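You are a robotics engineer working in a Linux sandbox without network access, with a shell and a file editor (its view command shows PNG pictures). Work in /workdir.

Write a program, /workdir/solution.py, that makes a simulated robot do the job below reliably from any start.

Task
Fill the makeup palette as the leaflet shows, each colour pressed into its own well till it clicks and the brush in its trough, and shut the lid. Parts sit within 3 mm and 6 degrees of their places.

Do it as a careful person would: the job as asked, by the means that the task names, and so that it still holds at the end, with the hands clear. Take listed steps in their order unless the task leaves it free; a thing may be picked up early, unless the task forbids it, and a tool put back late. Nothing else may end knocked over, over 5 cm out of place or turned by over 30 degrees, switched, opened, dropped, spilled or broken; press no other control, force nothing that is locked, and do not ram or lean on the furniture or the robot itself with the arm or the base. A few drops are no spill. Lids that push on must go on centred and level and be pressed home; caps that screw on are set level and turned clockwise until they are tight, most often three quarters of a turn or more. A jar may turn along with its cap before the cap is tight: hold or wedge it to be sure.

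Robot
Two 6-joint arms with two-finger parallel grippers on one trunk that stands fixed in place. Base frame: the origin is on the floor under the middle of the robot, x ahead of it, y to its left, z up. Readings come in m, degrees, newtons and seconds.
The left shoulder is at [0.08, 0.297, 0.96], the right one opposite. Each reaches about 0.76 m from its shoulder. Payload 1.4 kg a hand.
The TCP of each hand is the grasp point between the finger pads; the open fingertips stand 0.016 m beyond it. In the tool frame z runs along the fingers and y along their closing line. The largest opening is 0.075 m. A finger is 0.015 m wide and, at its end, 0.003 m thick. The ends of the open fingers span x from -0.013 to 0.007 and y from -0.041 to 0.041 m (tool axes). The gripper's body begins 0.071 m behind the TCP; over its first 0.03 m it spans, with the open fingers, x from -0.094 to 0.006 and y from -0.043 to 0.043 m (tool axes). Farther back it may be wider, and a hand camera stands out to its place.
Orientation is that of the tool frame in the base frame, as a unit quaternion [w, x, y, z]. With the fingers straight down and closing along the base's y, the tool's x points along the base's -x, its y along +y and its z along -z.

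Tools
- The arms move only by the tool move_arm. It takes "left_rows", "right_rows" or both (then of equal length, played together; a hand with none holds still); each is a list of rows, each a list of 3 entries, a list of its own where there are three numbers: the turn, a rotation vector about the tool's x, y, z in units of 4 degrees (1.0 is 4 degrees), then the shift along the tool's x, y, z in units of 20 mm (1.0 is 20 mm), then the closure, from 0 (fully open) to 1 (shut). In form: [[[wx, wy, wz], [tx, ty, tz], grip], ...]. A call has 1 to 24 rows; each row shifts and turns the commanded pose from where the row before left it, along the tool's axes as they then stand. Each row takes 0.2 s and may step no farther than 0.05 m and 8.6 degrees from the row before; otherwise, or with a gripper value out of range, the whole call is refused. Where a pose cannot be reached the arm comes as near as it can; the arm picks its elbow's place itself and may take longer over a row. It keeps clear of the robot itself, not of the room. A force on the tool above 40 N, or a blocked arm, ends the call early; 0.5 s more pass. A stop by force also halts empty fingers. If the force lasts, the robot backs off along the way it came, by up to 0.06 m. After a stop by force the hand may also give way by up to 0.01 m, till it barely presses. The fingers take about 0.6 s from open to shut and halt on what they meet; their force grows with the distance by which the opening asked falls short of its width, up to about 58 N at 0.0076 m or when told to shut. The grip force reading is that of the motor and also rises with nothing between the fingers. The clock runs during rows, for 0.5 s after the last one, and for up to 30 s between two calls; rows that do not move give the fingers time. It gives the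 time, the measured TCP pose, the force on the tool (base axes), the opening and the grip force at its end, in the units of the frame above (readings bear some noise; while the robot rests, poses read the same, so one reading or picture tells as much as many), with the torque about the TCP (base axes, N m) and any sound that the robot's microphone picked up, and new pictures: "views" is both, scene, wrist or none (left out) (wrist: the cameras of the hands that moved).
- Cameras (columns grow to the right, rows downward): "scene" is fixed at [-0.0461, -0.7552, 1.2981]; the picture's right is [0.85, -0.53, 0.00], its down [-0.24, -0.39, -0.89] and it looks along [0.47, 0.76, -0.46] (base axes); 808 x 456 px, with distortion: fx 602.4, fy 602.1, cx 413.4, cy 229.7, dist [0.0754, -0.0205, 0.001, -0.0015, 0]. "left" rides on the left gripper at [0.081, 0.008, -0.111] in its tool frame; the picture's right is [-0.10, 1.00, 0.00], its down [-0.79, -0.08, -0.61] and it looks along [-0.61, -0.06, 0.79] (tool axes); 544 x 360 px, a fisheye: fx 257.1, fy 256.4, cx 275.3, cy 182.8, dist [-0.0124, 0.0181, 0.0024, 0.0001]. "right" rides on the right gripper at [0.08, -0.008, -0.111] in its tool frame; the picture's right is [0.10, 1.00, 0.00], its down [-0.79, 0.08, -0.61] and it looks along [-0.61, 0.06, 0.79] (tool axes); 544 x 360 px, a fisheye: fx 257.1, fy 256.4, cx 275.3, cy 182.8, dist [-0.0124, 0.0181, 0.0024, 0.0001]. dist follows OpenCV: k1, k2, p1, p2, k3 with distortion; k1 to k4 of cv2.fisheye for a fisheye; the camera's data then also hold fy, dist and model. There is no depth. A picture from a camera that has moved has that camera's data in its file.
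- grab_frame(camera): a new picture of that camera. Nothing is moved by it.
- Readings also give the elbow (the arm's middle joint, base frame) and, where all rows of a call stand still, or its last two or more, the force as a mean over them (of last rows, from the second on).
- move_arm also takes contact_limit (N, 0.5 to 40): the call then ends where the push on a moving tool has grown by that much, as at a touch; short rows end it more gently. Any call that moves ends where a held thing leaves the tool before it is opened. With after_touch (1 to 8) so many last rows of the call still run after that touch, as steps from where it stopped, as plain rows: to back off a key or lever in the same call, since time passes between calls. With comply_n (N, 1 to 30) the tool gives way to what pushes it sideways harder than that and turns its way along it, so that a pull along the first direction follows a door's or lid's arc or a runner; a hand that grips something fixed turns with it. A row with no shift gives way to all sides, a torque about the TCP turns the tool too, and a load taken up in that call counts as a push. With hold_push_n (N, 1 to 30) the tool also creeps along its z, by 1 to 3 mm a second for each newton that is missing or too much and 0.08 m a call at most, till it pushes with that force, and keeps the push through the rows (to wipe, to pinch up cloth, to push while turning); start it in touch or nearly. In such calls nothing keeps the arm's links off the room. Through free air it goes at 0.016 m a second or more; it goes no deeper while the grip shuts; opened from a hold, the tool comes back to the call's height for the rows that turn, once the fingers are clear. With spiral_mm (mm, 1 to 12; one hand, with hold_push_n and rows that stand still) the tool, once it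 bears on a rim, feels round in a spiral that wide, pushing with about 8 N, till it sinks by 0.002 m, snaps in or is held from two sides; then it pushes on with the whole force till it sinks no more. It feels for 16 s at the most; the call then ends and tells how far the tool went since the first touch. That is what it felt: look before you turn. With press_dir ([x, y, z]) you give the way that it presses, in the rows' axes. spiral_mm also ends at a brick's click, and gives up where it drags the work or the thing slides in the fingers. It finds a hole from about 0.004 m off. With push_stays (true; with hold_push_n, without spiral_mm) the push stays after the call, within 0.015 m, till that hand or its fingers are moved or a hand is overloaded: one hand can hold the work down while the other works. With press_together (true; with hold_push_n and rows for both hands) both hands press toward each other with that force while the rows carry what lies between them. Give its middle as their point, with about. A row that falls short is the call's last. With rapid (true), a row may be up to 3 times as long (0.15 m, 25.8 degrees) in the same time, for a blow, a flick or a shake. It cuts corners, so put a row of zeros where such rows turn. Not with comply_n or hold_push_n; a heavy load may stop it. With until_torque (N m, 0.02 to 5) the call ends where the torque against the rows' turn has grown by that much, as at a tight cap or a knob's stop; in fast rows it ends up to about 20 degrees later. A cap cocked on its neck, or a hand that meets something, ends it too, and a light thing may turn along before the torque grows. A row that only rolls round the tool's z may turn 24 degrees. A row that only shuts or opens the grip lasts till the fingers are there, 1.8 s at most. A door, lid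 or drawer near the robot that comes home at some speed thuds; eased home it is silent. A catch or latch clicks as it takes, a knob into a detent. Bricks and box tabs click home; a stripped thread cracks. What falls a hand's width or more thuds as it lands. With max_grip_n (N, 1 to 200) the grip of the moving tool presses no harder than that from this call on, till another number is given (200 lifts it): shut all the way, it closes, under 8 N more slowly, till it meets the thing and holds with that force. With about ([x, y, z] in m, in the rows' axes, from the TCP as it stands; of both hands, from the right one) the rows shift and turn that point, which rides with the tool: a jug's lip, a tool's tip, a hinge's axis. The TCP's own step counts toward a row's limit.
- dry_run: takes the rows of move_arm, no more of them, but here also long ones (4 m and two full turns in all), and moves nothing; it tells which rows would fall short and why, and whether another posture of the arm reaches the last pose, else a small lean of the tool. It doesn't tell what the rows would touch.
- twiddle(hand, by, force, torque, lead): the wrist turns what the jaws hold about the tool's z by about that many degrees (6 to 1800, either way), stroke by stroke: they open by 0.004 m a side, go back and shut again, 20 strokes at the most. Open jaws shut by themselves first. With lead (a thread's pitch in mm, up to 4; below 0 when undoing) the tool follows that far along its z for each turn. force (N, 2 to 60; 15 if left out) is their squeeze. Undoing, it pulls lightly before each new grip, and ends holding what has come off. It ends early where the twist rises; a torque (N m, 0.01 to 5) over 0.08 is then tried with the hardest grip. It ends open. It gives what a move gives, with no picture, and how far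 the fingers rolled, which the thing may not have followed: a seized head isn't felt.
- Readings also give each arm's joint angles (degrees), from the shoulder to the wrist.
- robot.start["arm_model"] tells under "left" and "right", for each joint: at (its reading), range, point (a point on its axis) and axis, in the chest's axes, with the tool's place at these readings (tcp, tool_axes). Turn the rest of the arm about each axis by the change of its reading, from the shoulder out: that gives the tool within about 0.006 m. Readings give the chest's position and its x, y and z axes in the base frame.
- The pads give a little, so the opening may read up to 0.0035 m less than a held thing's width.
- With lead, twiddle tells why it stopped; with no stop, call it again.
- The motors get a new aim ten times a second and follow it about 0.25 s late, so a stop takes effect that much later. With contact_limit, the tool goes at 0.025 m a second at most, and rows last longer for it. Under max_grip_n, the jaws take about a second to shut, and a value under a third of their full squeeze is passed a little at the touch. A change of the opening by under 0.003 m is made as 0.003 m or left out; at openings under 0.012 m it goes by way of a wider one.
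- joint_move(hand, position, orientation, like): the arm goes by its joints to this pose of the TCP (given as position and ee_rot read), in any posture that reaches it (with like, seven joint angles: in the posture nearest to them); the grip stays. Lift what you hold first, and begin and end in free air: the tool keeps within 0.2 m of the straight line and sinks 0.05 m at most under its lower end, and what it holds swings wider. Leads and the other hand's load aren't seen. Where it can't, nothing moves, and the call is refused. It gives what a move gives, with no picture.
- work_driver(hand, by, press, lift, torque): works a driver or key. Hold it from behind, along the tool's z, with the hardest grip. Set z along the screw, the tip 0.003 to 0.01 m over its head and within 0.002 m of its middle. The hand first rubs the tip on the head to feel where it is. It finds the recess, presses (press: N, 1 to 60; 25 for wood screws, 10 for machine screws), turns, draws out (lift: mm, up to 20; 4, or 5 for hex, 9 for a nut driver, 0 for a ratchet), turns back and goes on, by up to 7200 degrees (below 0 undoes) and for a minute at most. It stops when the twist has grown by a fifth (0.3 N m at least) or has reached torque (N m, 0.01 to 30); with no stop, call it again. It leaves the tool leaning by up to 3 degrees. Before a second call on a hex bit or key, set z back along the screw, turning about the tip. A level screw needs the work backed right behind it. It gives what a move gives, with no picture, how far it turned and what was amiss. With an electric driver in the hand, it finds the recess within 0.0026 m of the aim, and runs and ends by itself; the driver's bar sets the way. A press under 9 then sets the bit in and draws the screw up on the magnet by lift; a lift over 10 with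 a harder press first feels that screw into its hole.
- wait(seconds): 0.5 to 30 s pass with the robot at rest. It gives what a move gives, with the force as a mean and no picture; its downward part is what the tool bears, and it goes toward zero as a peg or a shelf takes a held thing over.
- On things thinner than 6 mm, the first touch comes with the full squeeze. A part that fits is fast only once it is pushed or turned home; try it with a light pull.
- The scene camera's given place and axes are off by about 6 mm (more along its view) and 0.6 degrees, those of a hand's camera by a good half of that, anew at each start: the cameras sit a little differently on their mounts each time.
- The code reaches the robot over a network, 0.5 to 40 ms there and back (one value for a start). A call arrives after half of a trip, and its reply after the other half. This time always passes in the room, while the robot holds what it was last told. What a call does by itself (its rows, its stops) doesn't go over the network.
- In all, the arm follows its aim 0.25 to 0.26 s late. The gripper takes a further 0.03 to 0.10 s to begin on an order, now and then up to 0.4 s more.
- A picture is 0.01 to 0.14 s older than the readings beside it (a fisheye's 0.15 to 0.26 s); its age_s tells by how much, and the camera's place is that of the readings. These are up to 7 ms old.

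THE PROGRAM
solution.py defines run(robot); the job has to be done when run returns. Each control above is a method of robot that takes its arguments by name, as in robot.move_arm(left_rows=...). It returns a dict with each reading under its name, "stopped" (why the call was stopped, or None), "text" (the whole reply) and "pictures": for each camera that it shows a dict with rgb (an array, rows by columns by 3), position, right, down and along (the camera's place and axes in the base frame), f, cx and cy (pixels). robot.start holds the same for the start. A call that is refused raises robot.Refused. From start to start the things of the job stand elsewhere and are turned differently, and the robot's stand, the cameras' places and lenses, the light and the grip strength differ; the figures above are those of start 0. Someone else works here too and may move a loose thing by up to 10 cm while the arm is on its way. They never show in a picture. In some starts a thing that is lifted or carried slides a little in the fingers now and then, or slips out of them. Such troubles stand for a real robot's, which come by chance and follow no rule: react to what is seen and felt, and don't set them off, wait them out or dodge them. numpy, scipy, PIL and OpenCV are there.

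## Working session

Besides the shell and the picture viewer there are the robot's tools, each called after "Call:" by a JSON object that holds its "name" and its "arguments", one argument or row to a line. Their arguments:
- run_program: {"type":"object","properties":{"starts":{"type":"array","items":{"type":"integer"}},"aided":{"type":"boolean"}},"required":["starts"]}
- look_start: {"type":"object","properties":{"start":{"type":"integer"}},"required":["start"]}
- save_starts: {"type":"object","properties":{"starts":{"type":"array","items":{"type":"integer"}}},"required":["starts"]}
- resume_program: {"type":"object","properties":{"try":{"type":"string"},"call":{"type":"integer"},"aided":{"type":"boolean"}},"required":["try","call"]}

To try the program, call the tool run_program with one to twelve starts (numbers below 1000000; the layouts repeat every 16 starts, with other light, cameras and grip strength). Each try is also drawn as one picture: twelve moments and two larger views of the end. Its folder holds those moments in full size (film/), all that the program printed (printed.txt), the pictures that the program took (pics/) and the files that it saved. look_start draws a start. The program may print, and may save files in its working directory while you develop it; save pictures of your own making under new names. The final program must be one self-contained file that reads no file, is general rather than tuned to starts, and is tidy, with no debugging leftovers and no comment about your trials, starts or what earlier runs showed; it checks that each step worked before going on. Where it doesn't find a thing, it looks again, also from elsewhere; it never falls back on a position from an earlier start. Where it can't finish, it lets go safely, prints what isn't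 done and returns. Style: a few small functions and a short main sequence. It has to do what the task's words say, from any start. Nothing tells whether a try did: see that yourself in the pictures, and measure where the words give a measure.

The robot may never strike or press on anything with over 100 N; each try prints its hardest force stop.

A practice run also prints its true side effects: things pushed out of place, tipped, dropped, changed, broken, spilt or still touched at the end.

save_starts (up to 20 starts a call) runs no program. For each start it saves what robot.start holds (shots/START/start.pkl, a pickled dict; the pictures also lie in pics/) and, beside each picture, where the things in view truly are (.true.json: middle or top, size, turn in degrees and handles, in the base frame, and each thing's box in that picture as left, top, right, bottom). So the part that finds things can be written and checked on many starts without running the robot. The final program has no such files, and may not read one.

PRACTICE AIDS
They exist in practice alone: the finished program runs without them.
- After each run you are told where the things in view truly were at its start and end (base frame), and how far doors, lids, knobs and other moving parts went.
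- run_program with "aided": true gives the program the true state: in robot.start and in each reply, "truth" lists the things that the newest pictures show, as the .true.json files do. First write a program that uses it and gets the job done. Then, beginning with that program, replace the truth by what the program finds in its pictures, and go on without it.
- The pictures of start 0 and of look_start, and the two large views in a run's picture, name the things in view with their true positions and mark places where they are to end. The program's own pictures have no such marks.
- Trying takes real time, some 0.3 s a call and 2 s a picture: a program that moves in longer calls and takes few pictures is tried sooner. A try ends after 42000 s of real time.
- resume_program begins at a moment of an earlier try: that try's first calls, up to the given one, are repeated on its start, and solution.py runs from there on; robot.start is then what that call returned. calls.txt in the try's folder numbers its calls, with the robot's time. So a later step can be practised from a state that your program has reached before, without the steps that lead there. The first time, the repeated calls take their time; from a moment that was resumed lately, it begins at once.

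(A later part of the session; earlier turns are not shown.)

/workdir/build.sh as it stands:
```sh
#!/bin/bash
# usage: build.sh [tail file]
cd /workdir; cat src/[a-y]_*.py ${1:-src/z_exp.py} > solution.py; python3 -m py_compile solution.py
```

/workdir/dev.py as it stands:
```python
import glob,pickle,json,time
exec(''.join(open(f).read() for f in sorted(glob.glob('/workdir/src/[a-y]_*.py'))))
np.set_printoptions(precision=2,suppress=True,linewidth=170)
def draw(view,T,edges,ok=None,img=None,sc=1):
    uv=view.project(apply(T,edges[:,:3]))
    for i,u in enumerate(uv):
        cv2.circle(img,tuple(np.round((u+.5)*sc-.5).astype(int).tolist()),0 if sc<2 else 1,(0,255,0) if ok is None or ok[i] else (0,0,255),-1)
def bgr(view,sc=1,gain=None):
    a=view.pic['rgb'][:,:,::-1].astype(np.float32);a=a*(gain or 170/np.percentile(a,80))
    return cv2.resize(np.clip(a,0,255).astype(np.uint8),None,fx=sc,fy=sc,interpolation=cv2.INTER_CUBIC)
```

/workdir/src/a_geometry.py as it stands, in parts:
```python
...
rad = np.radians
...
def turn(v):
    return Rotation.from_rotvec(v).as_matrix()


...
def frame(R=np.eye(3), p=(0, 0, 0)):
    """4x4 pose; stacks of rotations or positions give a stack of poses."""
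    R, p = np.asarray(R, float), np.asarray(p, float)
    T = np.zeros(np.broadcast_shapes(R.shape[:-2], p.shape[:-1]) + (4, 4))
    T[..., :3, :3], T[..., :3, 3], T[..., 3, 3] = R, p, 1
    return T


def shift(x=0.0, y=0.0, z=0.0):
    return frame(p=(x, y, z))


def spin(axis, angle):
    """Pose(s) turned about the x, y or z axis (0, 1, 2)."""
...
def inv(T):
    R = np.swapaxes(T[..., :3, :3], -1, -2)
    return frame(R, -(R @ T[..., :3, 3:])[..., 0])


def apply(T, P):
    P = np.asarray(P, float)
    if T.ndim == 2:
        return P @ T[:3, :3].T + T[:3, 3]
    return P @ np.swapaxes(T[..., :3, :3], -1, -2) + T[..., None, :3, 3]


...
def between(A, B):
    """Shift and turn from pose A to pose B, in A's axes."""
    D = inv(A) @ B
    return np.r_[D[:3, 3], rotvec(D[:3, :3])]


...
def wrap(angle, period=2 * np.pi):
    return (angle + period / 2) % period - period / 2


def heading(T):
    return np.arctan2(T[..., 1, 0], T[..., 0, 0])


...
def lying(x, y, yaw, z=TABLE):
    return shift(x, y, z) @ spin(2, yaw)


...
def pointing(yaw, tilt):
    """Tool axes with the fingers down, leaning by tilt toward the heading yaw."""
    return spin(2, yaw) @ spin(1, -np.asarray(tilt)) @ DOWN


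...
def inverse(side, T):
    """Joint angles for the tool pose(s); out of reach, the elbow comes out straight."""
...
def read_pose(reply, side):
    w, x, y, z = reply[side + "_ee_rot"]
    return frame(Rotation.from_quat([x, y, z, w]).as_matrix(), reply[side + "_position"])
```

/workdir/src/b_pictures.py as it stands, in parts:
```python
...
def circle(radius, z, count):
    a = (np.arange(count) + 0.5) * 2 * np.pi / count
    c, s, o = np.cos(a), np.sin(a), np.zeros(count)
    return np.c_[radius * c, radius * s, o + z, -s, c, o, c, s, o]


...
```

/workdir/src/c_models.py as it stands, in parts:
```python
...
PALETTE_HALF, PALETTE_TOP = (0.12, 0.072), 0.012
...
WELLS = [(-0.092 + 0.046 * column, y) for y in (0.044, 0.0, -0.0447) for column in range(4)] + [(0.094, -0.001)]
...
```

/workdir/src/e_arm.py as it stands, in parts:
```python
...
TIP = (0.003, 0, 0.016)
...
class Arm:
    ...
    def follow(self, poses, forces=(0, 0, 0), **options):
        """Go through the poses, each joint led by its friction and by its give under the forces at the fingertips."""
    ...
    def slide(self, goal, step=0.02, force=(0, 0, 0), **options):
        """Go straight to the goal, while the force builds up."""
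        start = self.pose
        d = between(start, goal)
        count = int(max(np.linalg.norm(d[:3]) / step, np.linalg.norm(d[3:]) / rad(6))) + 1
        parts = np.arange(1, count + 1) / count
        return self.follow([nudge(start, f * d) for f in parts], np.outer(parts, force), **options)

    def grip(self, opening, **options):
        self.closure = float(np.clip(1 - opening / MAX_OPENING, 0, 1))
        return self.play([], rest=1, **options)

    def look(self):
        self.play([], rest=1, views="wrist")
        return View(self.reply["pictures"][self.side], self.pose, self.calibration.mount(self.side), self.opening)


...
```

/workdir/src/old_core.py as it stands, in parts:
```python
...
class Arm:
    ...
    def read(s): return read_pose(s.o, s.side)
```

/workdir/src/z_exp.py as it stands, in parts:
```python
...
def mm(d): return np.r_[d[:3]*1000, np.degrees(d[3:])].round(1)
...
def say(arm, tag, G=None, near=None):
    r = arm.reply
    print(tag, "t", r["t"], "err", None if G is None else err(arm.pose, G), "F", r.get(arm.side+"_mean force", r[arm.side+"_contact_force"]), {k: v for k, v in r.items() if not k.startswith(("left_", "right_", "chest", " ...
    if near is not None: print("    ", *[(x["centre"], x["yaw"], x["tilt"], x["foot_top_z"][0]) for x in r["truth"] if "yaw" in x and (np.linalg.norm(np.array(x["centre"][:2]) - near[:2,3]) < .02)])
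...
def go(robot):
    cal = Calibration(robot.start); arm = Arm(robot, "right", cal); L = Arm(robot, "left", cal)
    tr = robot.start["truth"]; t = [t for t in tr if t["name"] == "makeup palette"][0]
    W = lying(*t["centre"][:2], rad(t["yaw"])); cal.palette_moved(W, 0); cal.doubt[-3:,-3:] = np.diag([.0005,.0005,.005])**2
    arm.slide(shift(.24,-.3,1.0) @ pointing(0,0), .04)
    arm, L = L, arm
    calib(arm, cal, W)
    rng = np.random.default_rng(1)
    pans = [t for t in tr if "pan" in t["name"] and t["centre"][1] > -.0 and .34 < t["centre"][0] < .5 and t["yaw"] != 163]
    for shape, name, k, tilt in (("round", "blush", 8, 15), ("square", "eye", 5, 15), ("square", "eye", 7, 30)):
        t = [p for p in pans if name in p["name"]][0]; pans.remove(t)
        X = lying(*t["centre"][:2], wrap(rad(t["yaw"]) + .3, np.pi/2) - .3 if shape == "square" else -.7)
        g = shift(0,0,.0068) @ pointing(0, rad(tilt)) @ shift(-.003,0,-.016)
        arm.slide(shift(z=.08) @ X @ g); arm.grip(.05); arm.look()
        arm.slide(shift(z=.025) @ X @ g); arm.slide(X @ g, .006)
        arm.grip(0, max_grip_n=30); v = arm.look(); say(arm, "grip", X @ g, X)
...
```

```bash
cd /workdir && grep -v '^ *$' runs/013_start16/printed.txt | tail -n +6 | cut -c1-200 | tr -s ' ' | sed 's/\. / /g; s/\.\]/]/g'
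```

```text
grip t 28.2 err [-2.8 -1.3 -0.7 0 0.2 -0.2] F [-0.69, 0.0, 1.86] ([0.349, 0.042, 0.746], -143.0, 0, 0.74)
round 15 [-1 -1] IN ref -3.8 [ 0.4 6.3 -1.4] [-0.8 4.9 -0.1] [-2.9 2.3 -0.4] end [2 2 4] 1 pal [-1.6 -1.8 1 ] 
round 15 [1 1] IN ref -1.9 [-3.8 -5.9 -3.1] [ 0.3 -0.1 -1.8] [-0.7 3.1 -2.2] end [2 1 4] 0 pal [0 0 0] 
round 15 [-1 1] IN ref -1.8 [ 3.8 -3.4 -4.4] [-0.5 -0.5 -4.4] [-1.4 2.5 -2.5] end [2 1 4] 1 pal [0 0 0] 
round 15 [ 1 -1] IN ref -2.2 [-4.9 3.4 -0.9] [-1.1 4.3 -0.7] [-1.4 2 -1.8] end [ 2 -0 4] 1 pal [0 0 0] 
round 15 [-1 -1] IN ref -1.9 [ 3 8.5 -4.1] [-0.1 6.3 -3.2] [-2.3 3.4 -2.3] end [2 1 4] 1 pal [-1 0 0] 
round 15 [1 1] out ref -1.7 [-8.7 -4 -2.7] [ 0.6 3.3 -1.1] [2.5 6.2 0.3] end [5 3 6] 1 pal [0 0 0] 
round 15 [-1 1] IN ref -1.6 [ 3.8 -7.5 -3.6] [-0.6 -1.4 -4.4] [-1.4 1.7 -2.2] end [ 2 -0 4] 1 pal [0 0 0] 
round 15 [ 1 -1] IN ref -2.1 [-10.1 5.8 -1.7] [-1.4 3.5 -0.8] [-1.6 1.2 -1.7] end [ 2 -0 4] 0 pal [0 0 0] 
round 15 [-1 -1] IN ref -3.8 [ 2.2 7.1 -2 ] [-0.3 4.7 -0.7] [-3.1 1.2 -0.6] end [-0 1 4] 1 pal [-0 -1 0] 
round 15 [1 1] out ref -2.2 [-3.9 -5.3 -2.8] [ 4.3 3.1 -1 ] [6 5.6 0.4] end [8 2 6] 0 pal [0 0 0] 
round 15 [-1 1] IN ref -1.9 [ 3.7 -8 -3.7] [-2 -1.5 -4.5] [-2.4 1.2 -2.1] end [-0 -1 4] 1 pal [0 0 0] 
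round 15 [ 1 -1] out ref -2.4 [-8.1 3.7 -1 ] [-2.6 2.6 0.4] [-2.8 1 -1.2] end [-0 -1 5] 1 pal [0 0 0] 
round 15 [-1 -1] IN ref -2.1 [ 3.9 7.6 -2.2] [-1.3 5.2 -1.1] [-2.5 3.2 -2.2] end [-0 1 4] 1 pal [0 0 0] 
round 15 [1 1] IN ref -2.5 [-7.3 -7.3 -3.5] [-3.2 0 -3.3] [-2 1.9 -1.6] end [ 1 -0 4] 0 pal [0 0 0] 
round 15 [-1 1] IN ref -3.6 [ 1.6 -2.6 -4.3] [-1.6 -1.6 -4.2] [-2.9 1.4 -0.7] end [ 1 -0 4] 2 pal [-1 0 0] 
round 15 [ 1 -1] out ref -2.7 [-8.5 8.2 -1.2] [-1 3.7 0.3] [-0.6 2.5 -1.1] end [ 2 -0 5] 1 pal [0 0 0] 
grip t 214.8 err [-2.2 0.2 -0.2 -0.3 0.1 -0.1] F [-3.66, 0.9, 1.96] ([0.454, 0.21, 0.747], 171.0, 0, 0.74)
square 15 [-1 -1] IN ref 1.7 [ 5.3 8.2 -2.8] [ 2.7 0.6 -1.9] [ 1.2 -0.6 -5.1] end [1 0 1] 0 pal [0 0 0] 
square 15 [1 1] out ref 1.3 [-9.3 -1.5 -4 ] [-2.2 0.2 -2.3] [-1.2 1 -0.2] end [-2 2 7] 1 pal [0 0 0] 
square 15 [-1 1] IN ref -3.5 [ 4.3 -0.9 -1.4] [ 1.3 -1.1 -0.2] [-0.6 0 0 ] end [ 1 -0 2] 1 pal [-1.8 1 1 ] 
square 15 [ 1 -1] IN ref 1.1 [-5.8 8.9 -2.1] [ 3.7 2.8 -0.9] [ 2.1 -0.5 -4.3] end [ 1 -0 1] 0 pal [0 0 0] 
square 15 [-1 -1] IN ref 1.5 [ 3.6 2.6 -3.1] [ 2 -0.4 -2.4] [-0 -1.8 -5.2] end [0 0 1] 0 pal [-1.1 -0.9 0 ] 
square 15 [1 1] out ref 1.0 [-4.7 -3.8 -1.1] [ 2.6 8 -0.3] [ 4.9 11.1 1.4] end [ 4 12 7] 1 pal [0 0 0] 
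square 15 [-1 1] out ref 1.0 [-0.7 -4.7 -0.4] [-4.9 -0.6 -0.1] [-7.2 0.8 0.1] end [-7 2 6] 2 pal [0 0 0] 
square 15 [ 1 -1] IN ref 1.4 [-4.4 7.2 -3 ] [ 2.9 0.6 -2.2] [ 2.7 0.8 -4.8] end [ 1 -0 1] 2 pal [0 0 0] 
square 15 [-1 -1] IN ref 1.7 [ 5.6 7.2 -3.4] [ 2 1.5 -2.3] [ 0.3 -0.8 -5.2] end [0 0 1] 1 pal [-1 0.1 0 ] 
square 15 [1 1] out ref 1.2 [-6.2 -5.2 -2.2] [ 0.9 1.7 -0.6] [2 3.3 0.7] end [1 3 7] 2 pal [0 0 0] 
square 15 [-1 1] out ref 0.1 [ 1.9 -4.9 -1.2] [-0.2 1.2 -0.1] [-2.4 2.9 1.7] end [-2 3 7] 2 pal [-1.8 0 1 ] 
square 15 [ 1 -1] IN ref 1.0 [-6.1 8.9 -2.4] [ 3 1.3 -0.8] [ 2.1 -0.4 -4.2] end [1 0 2] 2 pal [0 0 0] 
square 15 [-1 -1] IN ref 1.6 [ 5.3 8.1 -2.6] [ 1.4 3.5 -1.9] [ 0 -1.2 -5.1] end [0 0 2] 2 pal [-1.1 -0.9 0 ] 
square 15 [1 1] out ref 0.6 [-3.9 -5.3 -2.2] [ 3 1.4 -0.4] [ 2.7 0.8 -0.5] end [1 1 6] 3 pal [0 0 0] 
square 15 [-1 1] out ref 0.5 [ 1.9 -6 -1.2] [-3.8 -1.9 0.1] [-6.5 0.9 0.1] end [-6 2 6] 3 pal [-1 0.1 0 ] 
square 15 [ 1 -1] out ref 1.5 [-2.5 6.3 0.6] [6.1 1.8 1.6] [5.9 0.7 0.5] end [5 1 7] 2 pal [0 0 0] 
grip t 400.4 err [-1.7 2.2 0.8 -0 -0.3 0 ] F [-1.37, 0.19, 2.52] ([0.447, 0.314, 0.747], 110.0, 0, 0.74)
square 30 [-1 -1] out ref 3.4 [-0.7 3.2 1.3] [-9.2 -6.4 1.8] [-9.9 -6.4 0.5] end [-12 -2 7] 1 pal [0 0 0] 
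square 30 [1 1] out ref 3.6 [ -5.1 -10.3 1.4] [2.8 4 0.6] [5.9 6 0.5] end [ 4 11 6] 1 pal [0 0 0] 
square 30 [-1 1] out ref 3.5 [ 1.9 -5.3 0.8] [-5.8 0.8 1.1] [-6 2.7 0.6] end [-8 7 7] 2 pal [0 0 0] 
square 30 [ 1 -1] out ref 3.6 [-6.6 1.4 0.2] [-0.7 -4.4 0.1] [-0.9 -6.5 -0.4] end [-2 0 6] 3 pal [0 0 0] 
square 30 [-1 -1] out ref 3.6 [ 4.2 3.3 -0.3] [-4.4 -2.9 1.2] [-5.6 -3.8 -0.7] end [-8 0 6] 3 pal [0 0 0] 
square 30 [1 1] out ref 3.3 [-10.2 -7.2 -1 ] [-7.2 -3.2 -1.3] [-4.1 -3.3 -0.6] end [-6 2 6] 3 pal [0 0 0] 
square 30 [-1 1] out ref 3.4 [-0.2 -1.9 -0.2] [-5.8 1.3 0.4] [-7.1 4.5 0.1] end [-10 10 7] 4 pal [0 0 0] 
square 30 [ 1 -1] out ref 3.2 [-4.9 3.6 0.8] [-0.1 -2.3 2.8] [ 1.3 -3.5 -0.6] end [-1 2 6] 3 pal [0 0 0] 
square 30 [-1 -1] out ref 3.0 [0.2 0.8 0.4] [-8.7 -3.8 1.4] [-10.2 -4.6 -0.2] end [-14 -0 7] 3 pal [ 1 -0.1 0 ] 
square 30 [1 1] out ref 2.9 [ -4.4 -10.2 1.3] [ 3.4 4.9 -0.2] [7.4 7.3 0.8] end [ 5 12 7] 2 pal [0 0 0] 
square 30 [-1 1] out ref 3.2 [-0.1 -5.4 -0 ] [-6.4 -1 -0 ] [-6.7 1.5 -0.4] end [-9 8 7] 3 pal [0 0 0] 
square 30 [ 1 -1] out ref 2.6 [-9.1 8.1 -0.8] [-1.8 -2.2 -1.4] [-1.9 -1 0.7] end [-4 4 7] 2 pal [0 0 0] 
square 30 [-1 -1] out ref 2.0 [ 2.2 1.8 -0.3] [-6.5 -6.9 1.7] [-5.3 -7.4 0.9] end [-8 -3 7] 2 pal [0 0 0] 
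square 30 [1 1] out ref 2.6 [-8.5 -6.7 1.2] [-0.8 7.3 0.5] [3 9.3 0.4] end [ 1 14 7] 2 pal [0 0 0] 
square 30 [-1 1] out ref 2.4 [ 1.1 -0.5 0.1] [-5.4 1.2 0.5] [-7.2 4.3 0.1] end [-10 10 7] 3 pal [0 0 0] 
square 30 [ 1 -1] out ref 2.0 [-8.6 1.8 -3.4] [-2.3 -4.1 -3.9] [-1.8 -5.9 -0.2] end [-3 0 6] 3 pal [0 0 0] 
```

```bash
cd /workdir && cat > t1.py <<'E'
from dev import *
D=pickle.load(open('runs/013_start16/log.pkl','rb'))
L=[l for l in D['log'] if 400<l['o']['t']<440]
for l in L[2:27]:
    s=l['side'];o=l['o'];T=read_pose(o,s);q=inverse(s,T);c=inverse(s,l['cmd'])
    print(o['t'],(apply(T,TIP)*1000).round(1),'cmd-meas',((apply(l['cmd'],TIP)-apply(T,TIP))*1000).round(1),np.degrees(c-q).round(1),o[s+'_contact_force'],np.degrees(q).round(0),[v[:60] for k,v in o.items() if 'reach' in k])
ims=[]
L=[l for l in D['log'] if l['o'].get('pictures') and 399<l['o']['t']<470]
for l in L[:8]:
    a=l['o']['pictures']['left']['rgb'][::-1,::-1,::-1]
    a=a[150:250,205:335].astype(np.float32)
    a=255*(a/255*1.5).clip(0,1)**.6
    a=cv2.resize(a.astype(np.uint8),None,fx=3,fy=3,interpolation=cv2.INTER_CUBIC);cv2.putText(a,str(l['o']['t']),(3,14),0,.5,(0,255,255));ims.append(a)
cv2.imwrite('v/a.png',np.vstack([np.hstack(ims[i:i+4]) for i in (0,4)]))
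E
python3 t1.py | tr -s ' '
```

```text
402.2 [448.5 315.9 789.5] cmd-meas [ 6.7 -1.6 4.7] [-0.3 -0. -0.9 0.1 0.4 0.5] [0.1, -0.3, -2.0] [ -1. 22. 34. -84. 10. 15.] []
405.1 [462.4 -26. 780.8] cmd-meas [ 1.5 -3.7 -5.7] [-0.3 1.9 -2.3 1. 0.4 0.3] [-4.9, 4.5, -1.1] [-43. 50. -14. -58. 22. 41.] []
406.7 [461.9 -27.1 762.8] cmd-meas [ -1.2 0.2 -18.8] [ 0. 3. -1.5 -0.1 -0.3 -0.1] [-6.7, 7.2, 4.8] [-43. 52. -13. -61. 22. 41.] []
407.8 [459. -30.4 782.2] cmd-meas [ 2.4 -1.5 -5.4] [-0.1 1.8 -2. 0.7 0.5 -0.4] [-0.1, 0.9, 1.0] [-50. 53. -16. -58. 39. 41.] []
409.4 [460.5 -31. 770.1] cmd-meas [ 4. -1.9 -9.6] [ 0.2 2.1 -1.6 -0.4 0.1 -0. ] [-5.0, 6.4, 3.4] [-50. 55. -15. -60. 39. 40.] []
411.0 [450.7 -43.6 770.1] cmd-meas [-0.1 -3.1 -5.2] [-0.1 1.5 -1.9 1. -0.5 -0. ] [-5.4, 8.0, 2.0] [-51. 55. -16. -59. 39. 42.] []
413.2 [454.5 -39.4 763.3] cmd-meas [ -1.8 10.8 -18.7] [ 0.9 2.5 -0.8 1.1 -0.4 0. ] [-4.4, 2.2, 5.3] [-45. 52. -13. -61. 22. 41.] []
413.9 [453.4 -42. 764.4] cmd-meas [-0.9 1.2 -1. ] [-0.1 0.3 -0.4 0.7 0.4 -0.2] [6.6, -6.6, 0.1] [-45. 52. -13. -62. 22. 42.] []
415.1 [449.5 -37.2 786.4] cmd-meas [ 6.7 -6.4 12. ] [ 0.1 -0.3 -2.1 0.9 -0.1 0.1] [-0.1, 1.1, -3.8] [-45. 49. -13. -58. 22. 41.] []
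415.8 [456.9 -40.5 783.3] cmd-meas [ 3.2 3.4 -8.3] [ 0.5 1.9 -1.7 1. 0.2 0.2] [-3.6, 2.7, 0.9] [-45. 51. -16. -57. 22. 42.] []
417.6 [455.1 -39.6 762.9] cmd-meas [ -1.7 3.9 -20.3] [ 0.3 3. -1.2 0.1 -0.5 -0.3] [-4.8, 4.0, 7.2] [-45. 53. -14. -60. 22. 42.] []
418.8 [455.4 -35.2 770.7] cmd-meas [ 6.8 -2.5 10.7] [ 0.4 -0.2 -2. 1.3 -0.6 -0.3] [2.2, -2.9, -3.1] [-39. 52. -15. -57. 5. 42.] []
419.9 [461.3 -39.9 768.7] cmd-meas [ 1.5 1.5 -9.7] [ 0.3 1.7 -1.1 0.2 -0.3 -0.1] [-0.7, 0.5, 0.8] [-39. 52. -15. -60. 5. 42.] []
421.5 [468.9 -24.5 767.9] cmd-meas [ 4.1 1.7 -1.8] [ 0.3 0.8 -1.2 0.5 0.3 -0.3] [-0.5, -0.3, 0.4] [-37. 52. -15. -59. 5. 41.] []
423.6 [466.8 -28.8 763.1] cmd-meas [-11.9 -0.4 -18.3] [-0.4 2.1 -0.4 0.9 -1.5 0.2] [1.0, 1.0, 4.0] [-44. 53. -14. -61. 23. 41.] []
424.4 [468.1 -27.4 764.4] cmd-meas [ 1.8 3.6 -1.1] [ 0.3 0.3 -0.3 0.4 0.2 -0.3] [7.3, -8.0, -0.6] [-44. 53. -14. -61. 23. 41.] []
425.5 [463.2 -24.6 787.2] cmd-meas [ 5.7 -6.8 11.2] [-0.1 -0.3 -1.7 0.5 -0. -0.1] [0.4, 0.3, -2.3] [-44. 50. -14. -57. 23. 41.] []
426.3 [462.8 -38.1 785.2] cmd-meas [ -0.4 -3.4 -10.8] [-0. 2.2 -2. 0.6 -0.8 0.1] [-7.8, 7.6, 2.0] [-44. 52. -17. -56. 22. 42.] []
428.0 [462.5 -37.2 762.8] cmd-meas [ -1.6 1.7 -19.9] [ 0.2 2.9 -1.2 -0.2 -0.5 -0.1] [-4.3, 5.9, 3.9] [-44. 54. -16. -59. 22. 41.] []
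429.2 [462.1 -35.6 779.6] cmd-meas [ 3.3 -1.6 4.9] [-0.1 -0.2 -0.7 0.3 0.6 -0. ] [4.5, -5.6, -1.9] [-44. 42. 10. -89. 23. 41.] []
430.7 [462.5 -36.7 768.1] cmd-meas [ 2.8 -2.1 -8.5] [-0.1 1.9 -1.2 -0.5 0.4 0.2] [-2.9, 4.0, 4.6] [-44. 43. 10. -91. 23. 41.] []
432.2 [455.2 -30.3 768.6] cmd-meas [-3.7 4.6 -4.8] [ 0. 0.4 -0.5 1.9 0.1 -0.2] [2.7, -0.9, -2.0] [-45. 42. 13. -93. 23. 41.] []
434.4 [457.2 -30.4 763.3] cmd-meas [ -4.7 1.8 -18.6] [ 0.2 2.5 -0.9 0.3 -1. 0.4] [-1.1, 0.7, 4.7] [-44. 52. -13. -60. 23. 41.] []
435.2 [456.4 -31.7 764.1] cmd-meas [-0.9 0.3 -0.5] [-0.1 0.3 -0.5 0.7 0.1 -0.2] [3.6, -2.3, -0.6] [-45. 52. -12. -61. 23. 41.] []
436.3 [453.1 -26.6 785.7] cmd-meas [ 6.1 -6.6 12.2] [-0. -0.4 -1.8 0.7 0. 0.1] [-0.3, 1.4, -2.9] [-44. 49. -13. -57. 23. 41.] []
```

View /workdir/v/a.png

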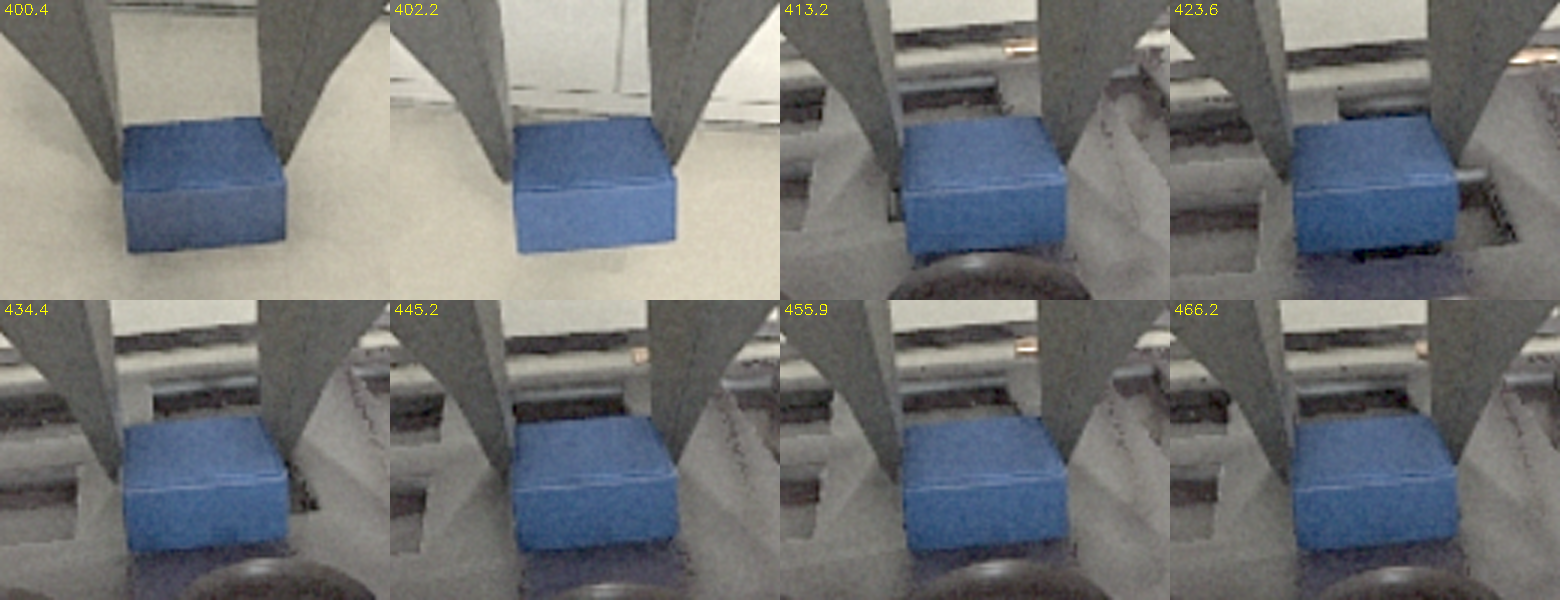

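```bash
cd /workdir && cat > t1.py <<'E'
from dev import *
D=pickle.load(open('runs/013_start16/log.pkl','rb'))
L=[l for l in D['log'] if l['side']=='left']
print([(l['o']['t'],v[:150]) for l in L for k,v in l['o'].items() if 'reach' in k])
n=0
for a,l in zip(L,L[1:]):
    s=l['side'];o=l['o'];T=read_pose(o,s);q=inverse(s,T);c=inverse(s,l['cmd'])
    if T[2,3]-read_pose(a['o'],s)[2,3]>.02:
        n+=1
        if n%3==0: print(o['t'],'cmd-meas',((apply(l['cmd'],TIP)-apply(T,TIP))*1000).round(1),np.degrees(c-q).round(1),np.degrees(q).round(0))
print(np.abs(l['cmd'][:3,:3]@l['cmd'][:3,:3].T-np.eye(3)).max())
E
python3 t1.py | tr -s ' '
```

```text
[]
52.3 cmd-meas [ 4.6 -3. 7. ] [-0.1 -0.7 -0.6 0.2 0.1 -0. ] [-29. 37. 7. -56. 7. 27.]
83.8 cmd-meas [ 4.2 -2.5 6.1] [-0. -0.6 -0.5 0. -0. -0.1] [-30. 37. 9. -58. 8. 28.]
115.5 cmd-meas [ 4.4 -3.6 6.7] [-0.2 -0.6 -0.7 0.2 0.2 0. ] [-29. 37. 8. -57. 8. 28.]
147.2 cmd-meas [ 4.5 -3.8 6.8] [-0.2 -0.6 -0.6 0.1 0.1 0.2] [-29. 37. 8. -57. 7. 28.]
179.1 cmd-meas [ 4.5 -3.5 6.8] [-0.2 -0.4 -1. 0.6 0.1 0.1] [-29. 37. 8. -57. 7. 28.]
205.6 cmd-meas [ 1.6 -5.5 5.3] [-0.4 -0.6 -0.4 -0.2 -0.1 0. ] [-42. 30. 14. -59. 0. -1.]
227.9 cmd-meas [ 4.7 -3.4 9.4] [-0. -0.8 -0.6 0.1 -0.1 0.1] [-31. 49. -13. -49. 8. 30.]
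259.6 cmd-meas [ 5.2 -3.4 9.4] [-0. -0.6 -1.1 0.6 -0. 0. ] [-31. 48. -12. -50. 8. 31.]
291.6 cmd-meas [ 6.9 -4.5 10.4] [-0.1 -0.5 -1.5 0.5 0.2 0. ] [-31. 46. -9. -49. 7. 31.]
323.1 cmd-meas [ 5.1 -4.2 7. ] [-0.1 -0.2 -1.3 0.5 -0. 0.1] [-31. 47. -12. -48. 8. 31.]
354.9 cmd-meas [ 6.4 -3.9 9.7] [ 0. -0.5 -1.3 0.5 -0.1 0.1] [-32. 47. -10. -50. 9. 32.]
387.1 cmd-meas [ 7.7 -5.6 10. ] [-0.1 0.1 -2.4 1.2 0.1 0.1] [-32. 46. -8. -51. 9. 32.]
401.4 cmd-meas [ 6.7 -1.7 4.7] [-0.4 -0. -0.9 0.1 0.4 0.5] [ -0. 22. 34. -84. 10. 15.]
436.3 cmd-meas [ 6.1 -6.6 12.2] [-0. -0.4 -1.8 0.7 0. 0.1] [-44. 49. -13. -57. 23. 41.]
457.8 cmd-meas [ 6.8 -6.3 11.4] [ 0.1 -0.1 -2.2 0.9 -0. 0.2] [-45. 49. -13. -58. 22. 41.]
482.7 cmd-meas [ 0.5 1.4 -9.8] [ 0.3 3. -3.9 1.8 -0.5 0. ] [-43. 73. -60. -19. 21. 41.]
511.5 cmd-meas [ 6.4 -6.6 12.2] [-0. -0.5 -1.7 0.5 -0.1 -0. ] [-43. 50. -14. -58. 23. 41.]
533.2 cmd-meas [ 7. -5.6 11.5] [ 0. -0.2 -2. 0.8 0.2 0. ] [-44. 49. -12. -60. 21. 41.]
565.2 cmd-meas [ 6.2 -5.4 9.9] [ 0.1 -0.3 -1.4 0.3 -0.1 -0. ] [-44. 49. -12. -57. 23. 41.]
583.3 cmd-meas [ 7.2 -0.6 5.5] [-0.3 0. -1.2 0.3 0.4 0.2] [ -0. 21. 33. -82. 10. 15.]
6.8833827526759706e-15
```

```bash
cd /workdir
python3 - <<'E'
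s=open('src/z_exp.py').read()
a=s.index('    rng = np.random')
s=s[:a]+'''    rng = np.random.default_rng(1); Z = np.array([0, 0, 1.]); OUT = []
    pans = [t for t in tr if "pan" in t["name"] and t["centre"][1] > -.0 and .34 < t["centre"][0] < .5 and t["yaw"] != 163]
    for shape, name, k, tilt in (("round", "blush", 8, 15), ("square", "eye", 5, 15), ("square", "eye", 7, 28)):
        t = [p for p in pans if name in p["name"]][0]; pans.remove(t)
        X = lying(*t["centre"][:2], wrap(rad(t["yaw"]) + .3, np.pi/2) - .3 if shape == "square" else -.7)
        g = pointing(0, rad(tilt)) @ shift(-.003,0,-.016)
        arm.slide(shift(z=.08) @ X @ g); arm.grip(.05); arm.look()
        arm.slide(shift(z=.03) @ X @ g); arm.slide(shift(z=-.002) @ X @ g, .006, -3 * Z); touch = apply(arm.pose, TIP)[2]; say(arm, "touch", X @ g)
        X[2,3] = touch; extra = 0
        for i in range(5):
            arm.slide(shift(z=.007 + extra) @ X @ g, .004); h = apply(arm.pose, TIP)[2] - touch; print("  h %.1f" % (h * 1000), end="")
            if abs(h - .007) < .0012: break
            extra = (.007 - h) / 2
        arm.grip(0, max_grip_n=30); v = arm.look(); say(arm, "grip", X @ g, X)
        if arm.opening < .02: continue
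        def true():
            x = max([x for x in arm.reply["truth"] if "pan" in x["name"]], key=lambda x: x["centre"][2])
            p = [x for x in arm.reply["truth"] if x["name"] == "makeup palette"][0]
            return x, lying(*p["centre"][:2], rad(p["yaw"]))
        t = min([x for x in arm.reply["truth"] if name in x["name"]], key=lambda x: np.linalg.norm(x["centre"][:2] - X[:2,3]))
        held = inv(arm.pose) @ lying(*t["centre"][:2], heading(X), touch)
        arm.slide(shift(z=.04) @ X @ g); arm.look()
        for trial in range(24):
            a = rng.uniform(0, 6.28); off = .0015 * np.array([np.cos(a), np.sin(a)])
            W = true()[1] @ shift(*WELLS[k], PALETTE_TOP) @ spin(2, np.pi/2)
            if trial % 12 == 0:
                arm.slide(shift(z=.02) @ W @ inv(held), .03); arm.look(); bias = apply(arm.pose @ held, (0, 0, .0065)) - true()[0]["centre"]; bias[2] = 0
                G = frame(p=bias) @ W; arm.slide(G @ shift(-.007, 0, .015) @ inv(held)); arm.slide(G @ shift(-.007, 0, -.002) @ inv(held), .005, -2.5 * Z)
                bias[2] = (arm.pose @ held)[2,3] - W[2,3]; print("bias", bias * 1000); arm.slide(shift(z=.02) @ arm.pose)
            W = frame(p=bias) @ W; G = W @ shift(*off)
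            u = np.array([(-1, -1, 0), (1, 1, 0), (-1, 1, 0), (1, -1, 0)][trial % 4]) / 2**.5; c = .014 * 2**.5 if shape == "square" else .015
            lean = 20; variant = trial // 4 % 3; back = .0085
            def tipped(back, z, angle): return G @ frame(p=(c - back) * u + [0, 0, z]) @ frame(turn(rad(angle) * np.cross([0,0,1], u))) @ frame(p=-c * u) @ inv(held)
            def where(): return (inv(W) @ arm.pose @ held @ frame(p=c * u))[:3,3] * 1000 - c * u * 1000
            U = G[:3,:3] @ u
            arm.slide(tipped(back, .015, lean), .01); arm.slide(tipped(back, -.005, lean), .005, -1.5 * Z); w1 = where()
            F = np.array([.2, .4, .6, .8, 1])
            if variant == 0: arm.follow([tipped(back - (back + .002) * f, -.005, lean) for f in F], [2.5 * f * U - 1.5 * Z for f in F])
            if variant == 1: arm.follow([tipped(back - (back + .002) * f, -.005, lean) for f in F], [2 * f * U - .6 * Z for f in F])
            if variant == 2: arm.follow([tipped(back - (back + .002) * f, -.005, lean) for f in np.r_[F, [1] * 7]], [1.5 * f * U - z * Z for f, z in zip(np.r_[F, [1] * 7], [-1.5, -1.5, 3, 3] * 3)])
            w2 = where()
            arm.follow([tipped(0, -.005, lean * (1 - f)) for f in F] + [tipped(0, -.005, 0)] * 2, [2 * U - (.7 + f) * Z for f in F] + [-3 * Z] * 2, rest=1, views="wrist"); w3 = where()
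            x, P = true(); W2 = P @ shift(*WELLS[k], PALETTE_TOP) @ spin(2, np.pi/2)
            OUT.append((shape, tilt, variant, trial % 4, w1, w2, w3, apply(inv(W2), x["centre"]) * 1000, x["tilt"], mm(between(inv(frame(p=bias)) @ W, W2))[[0,1,5]]))
            arm.slide(arm.pose, .01); arm.slide(shift(z=.025) @ arm.pose, .01)
        pickle.dump(OUT, open("out.pkl", "wb"))
        arm.slide(shift(z=.04) @ X @ g); arm.slide(shift(z=.007) @ X @ g); arm.grip(.05); arm.slide(shift(z=.05) @ X @ g)
'''
open('src/z_exp.py','w').write(s)
E
./build.sh; cat > t2.py <<'E'
import pickle,sys,numpy as np
O=pickle.load(open(sys.argv[1]+'/out.pkl','rb'))
import itertools
for key,g in itertools.groupby(sorted(O,key=lambda o:o[:4]),key=lambda o:o[:3]):
    print(key,' '.join('d%d:%s%.0f/%.0f/%.0f(%.0f)'%(o[3],'+' if o[7][2]<4.6 else 'OUT',o[4][2],o[5][2],o[6][2],np.hypot(*o[9][:2])) for o in g))
E
```

```text
(no output)
```

Call:
{"name": "run_program", "arguments": {
  "starts": [16],
  "aided": true
}}

```text
start 16: the program ran to its end; ended at 519 s after 361 calls; force stops 0; side effects: none; picture: runs/014_start16/film.png
truly, at the start (base frame, m): makeup palette middle [0.466, 0.014, 0.746], turned -89.0 degrees; palette brush middle [0.523, -0.289, 0.746], turned -85.0 degrees; eye shadow pan middle [0.306, 0.136, 0.746], turned 91.0 degrees; eye shadow pan middle [0.356, -0.075, 0.746], turned -134.0 degrees; eye shadow pan middle [0.364, 0.197, 0.746], turned 163.0 degrees; eye shadow pan middle [0.454, 0.21, 0.746], turned 171.0 degrees; eye shadow pan middle [0.332, 0.384, 0.746], turned 87.0 degrees; eye shadow pan middle [0.447, 0.315, 0.746], turned 110.0 degrees; eye shadow pan middle [0.396, 0.249, 0.746], turned -3.0 degrees; eye shadow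 pan middle [0.478, 0.415, 0.746], turned 37.0 degrees; blush pan middle [0.401, -0.203, 0.746], turned -2.0 degrees; blush pan middle [0.349, 0.042, 0.746], turned -143.0 degrees; blush pan middle [0.394, -0.29, 0.746], turned -48.0 degrees; blush pan middle [0.569, -0.188, 0.746], turned -78.0 degrees; door lever middle [0.139, 0.622, 1.021], turned to -0.0 degrees (shut 0.0, open 40.0); palette lid middle [0.585, 0.017, 0.814], turned to 118.0 degrees (shut 0.0, open 118.0)
truly, at the end (base frame, m): makeup palette middle [0.432, 0.019, 0.746], turned -88.0 degrees; palette brush middle [0.523, -0.289, 0.746], turned -85.0 degrees; eye shadow pan middle [0.306, 0.136, 0.746], turned 91.0 degrees; eye shadow pan middle [0.343, -0.075, 0.747], turned -132.0 degrees; eye shadow pan middle [0.364, 0.197, 0.746], turned 163.0 degrees; eye shadow pan middle [0.454, 0.211, 0.747], turned 171.0 degrees; eye shadow pan middle [0.332, 0.384, 0.746], turned 87.0 degrees; eye shadow pan middle [0.443, 0.313, 0.747], turned 109.0 degrees; eye shadow pan middle [0.396, 0.249, 0.746], turned -3.0 degrees; eye shadow pan middle [0.478, 0.415, 0.746], turned 37.0 degrees; blush pan middle [0.401, -0.203, 0.746], turned -2.0 degrees; blush pan middle [0.336, -0.016, 0.746], turned -152.0 degrees; blush pan middle [0.394, -0.29, 0.746], turned -48.0 degrees; blush pan middle [0.569, -0.188, 0.746], turned -78.0 degrees; palette leaflet middle [0.66, 0.339, 0.873], turned -89.0 degrees; palette lid middle [0.551, 0.023, 0.814], turned to 118.0 degrees (shut 0.0, open 118.0)
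truly, parts that move: door lever turns from 0 (shut) to 40 (open) degrees: -0 at the start, -0 to -0 on the way, -0 at the end; palette lid turns from 0 (shut) to 118 (open) degrees: 118 at the start, 118 to 118 on the way, 118 at the end; door turns from 0 (shut) to 100 (open) degrees: 0 at the start, 0 to 0 on the way, 0 at the end
```

```bash
cd /workdir && grep -v '^ *$' runs/014_start16/printed.txt | tail -n +6 | cut -c1-200 | tr -s ' '; python3 t2.py runs/014_start16
```

```text
touch t 25.9 err [-5.8 4. 2.9 0.5 1.1 0.3] F [-0.7, -0.2, 11.6] 
 h 4.0 h 7.4grip t 31.6 err [-2.3 0.9 7.6 -0. 0.3 -0. ] F [0.79, -0.88, -1.56] 
touch t 39.3 err [-6.8 -0.6 0.4 0.4 0.9 -0.1] F [-1.6, -1.2, 8.7] 
 h 3.4 h 6.9grip t 43.9 err [-1. -0.6 9. -0.1 0. -0. ] F [1.57, -1.01, -0.22] ([0.454, 0.21, 0.747], 171.0, 0, 0.74)
bias [ 0.71 -0.78 0.98]
bias [ 1.43 1.08 -0.92]
touch t 279.4 err [-12.1 0.9 0.6 0.1 1.8 -0.1] F [-6.3, -0.8, 12.8] 
 h 4.3 h 4.6 h 5.4 h 5.6 h 5.7grip t 286.8 err [-4.2 0.5 5.4 -0. 0.6 0.1] F [1.3, -0.33, 0.4] ([0.447, 0.315, 0.747], 110.0, 0, 0.74)
bias [ 2.99 -3.61 3.85]
bias [ 2.96 -2.73 3.19]
('square', 15, 0) d0:+-4/-3/-6(2) d0:+-3/-3/-5(4) d1:+-7/-7/-5(1) d1:+-6/-6/-5(0) d2:+-7/-6/-5(2) d2:OUT-1/-1/-1(0) d3:OUT-4/-4/-1(0) d3:OUT-3/-4/1(0)
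('square', 15, 1) d0:+-4/-3/-6(2) d0:+-4/-2/-5(3) d1:+-7/-5/-5(0) d1:+-7/-4/-5(1) d2:+-7/-6/-6(2) d2:+-8/-4/-5(3) d3:+-4/-4/-6(0) d3:OUT-3/-4/1(0)
('square', 15, 2) d0:+-5/-5/-6(3) d0:+-5/-5/-5(1) d1:+-8/-5/-6(0) d1:OUT-7/-1/1(0) d2:+-2/-5/-6(1) d2:OUT-3/-3/-3(0) d3:OUT-5/-5/-2(0) d3:+-3/-4/-5(1)
('square', 28, 0) d0:+-4/-4/-4(1) d0:+-5/-5/-3(1) d1:+-6/-5/-3(1) d1:+-7/-5/-3(1) d2:+-5/-4/-4(2) d2:+-6/-4/-3(6) d3:OUT-3/-4/-1(0) d3:+-5/-5/-3(0)
('square', 28, 1) d0:+-5/-3/-4(1) d0:OUT-6/-3/-3(4) d1:+-8/-6/-4(0) d1:+-7/-4/-3(0) d2:+-6/-4/-4(4) d2:OUT-1/-1/-2(0) d3:OUT-4/-5/-0(0) d3:OUT-6/-5/-2(1)
('square', 28, 2) d0:+-5/-3/-4(1) d0:OUT-6/-5/-3(2) d1:+-7/-6/-4(0) d1:OUT-7/-5/-3(0) d2:+-6/-5/-4(2) d2:OUT-2/-2/-0(0) d3:OUT-3/-6/-2(0) d3:OUT-6/-6/-2(0)
```

```bash
cd /workdir
cat > lay.py <<'E'
from dev import *
def truth(n):
    T={}
    for f in sorted(glob.glob(f'shots/{n}/pics/*.true.json')):
        for t in json.load(open(f))['things']: T[(t['name'],tuple(t['centre']))]=t
    return list(T.values())
if __name__=='__main__':
  ims=[]
  for n in range(16):
    im=np.full((270,400,3),255,np.uint8);px=lambda P:np.round(np.c_[200-np.array(P)[...,1].ravel()*340,290-np.array(P)[...,0].ravel()*340]).astype(np.int32)
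    for s in (.3,-.3):
        for r in (.49,.6): cv2.circle(im,tuple(px([.06,s])[0].tolist()),int(r*340),(200,200,200))
    cv2.line(im,*map(tuple,px([[.164,.42],[.164,-.42]]).tolist()),(0,0,0))
    c=0
    for t in truth(n):
        if 'yaw' not in t: continue
        T=lying(*t['centre'][:2],rad(t['yaw']));h=np.array(t['size'])/2
        R=lambda x0,x1,y0,y1:px(apply(T,[[x0,y0,0],[x1,y0,0],[x1,y1,0],[x0,y1,0]]))
        cv2.polylines(im,[R(-h[0],h[0],-h[1],h[1])],True,(0,0,255) if 'blush' in t['name'] else (0,0,0))
        c+='pan' in t['name'] or 'brush' in t['name']
        if t['name']=='makeup palette': cv2.polylines(im,[R(-.12,.12,.075,.15)],True,(255,0,0))
    cv2.putText(im,f'{n} ({c})',(3,262),0,.5,(0,0,0));ims.append(im)
  cv2.imwrite('v/a.png',np.vstack([np.hstack(ims[i:i+4]) for i in range(0,16,4)]))
E
python3 lay.py
```

```text
(no output)
```

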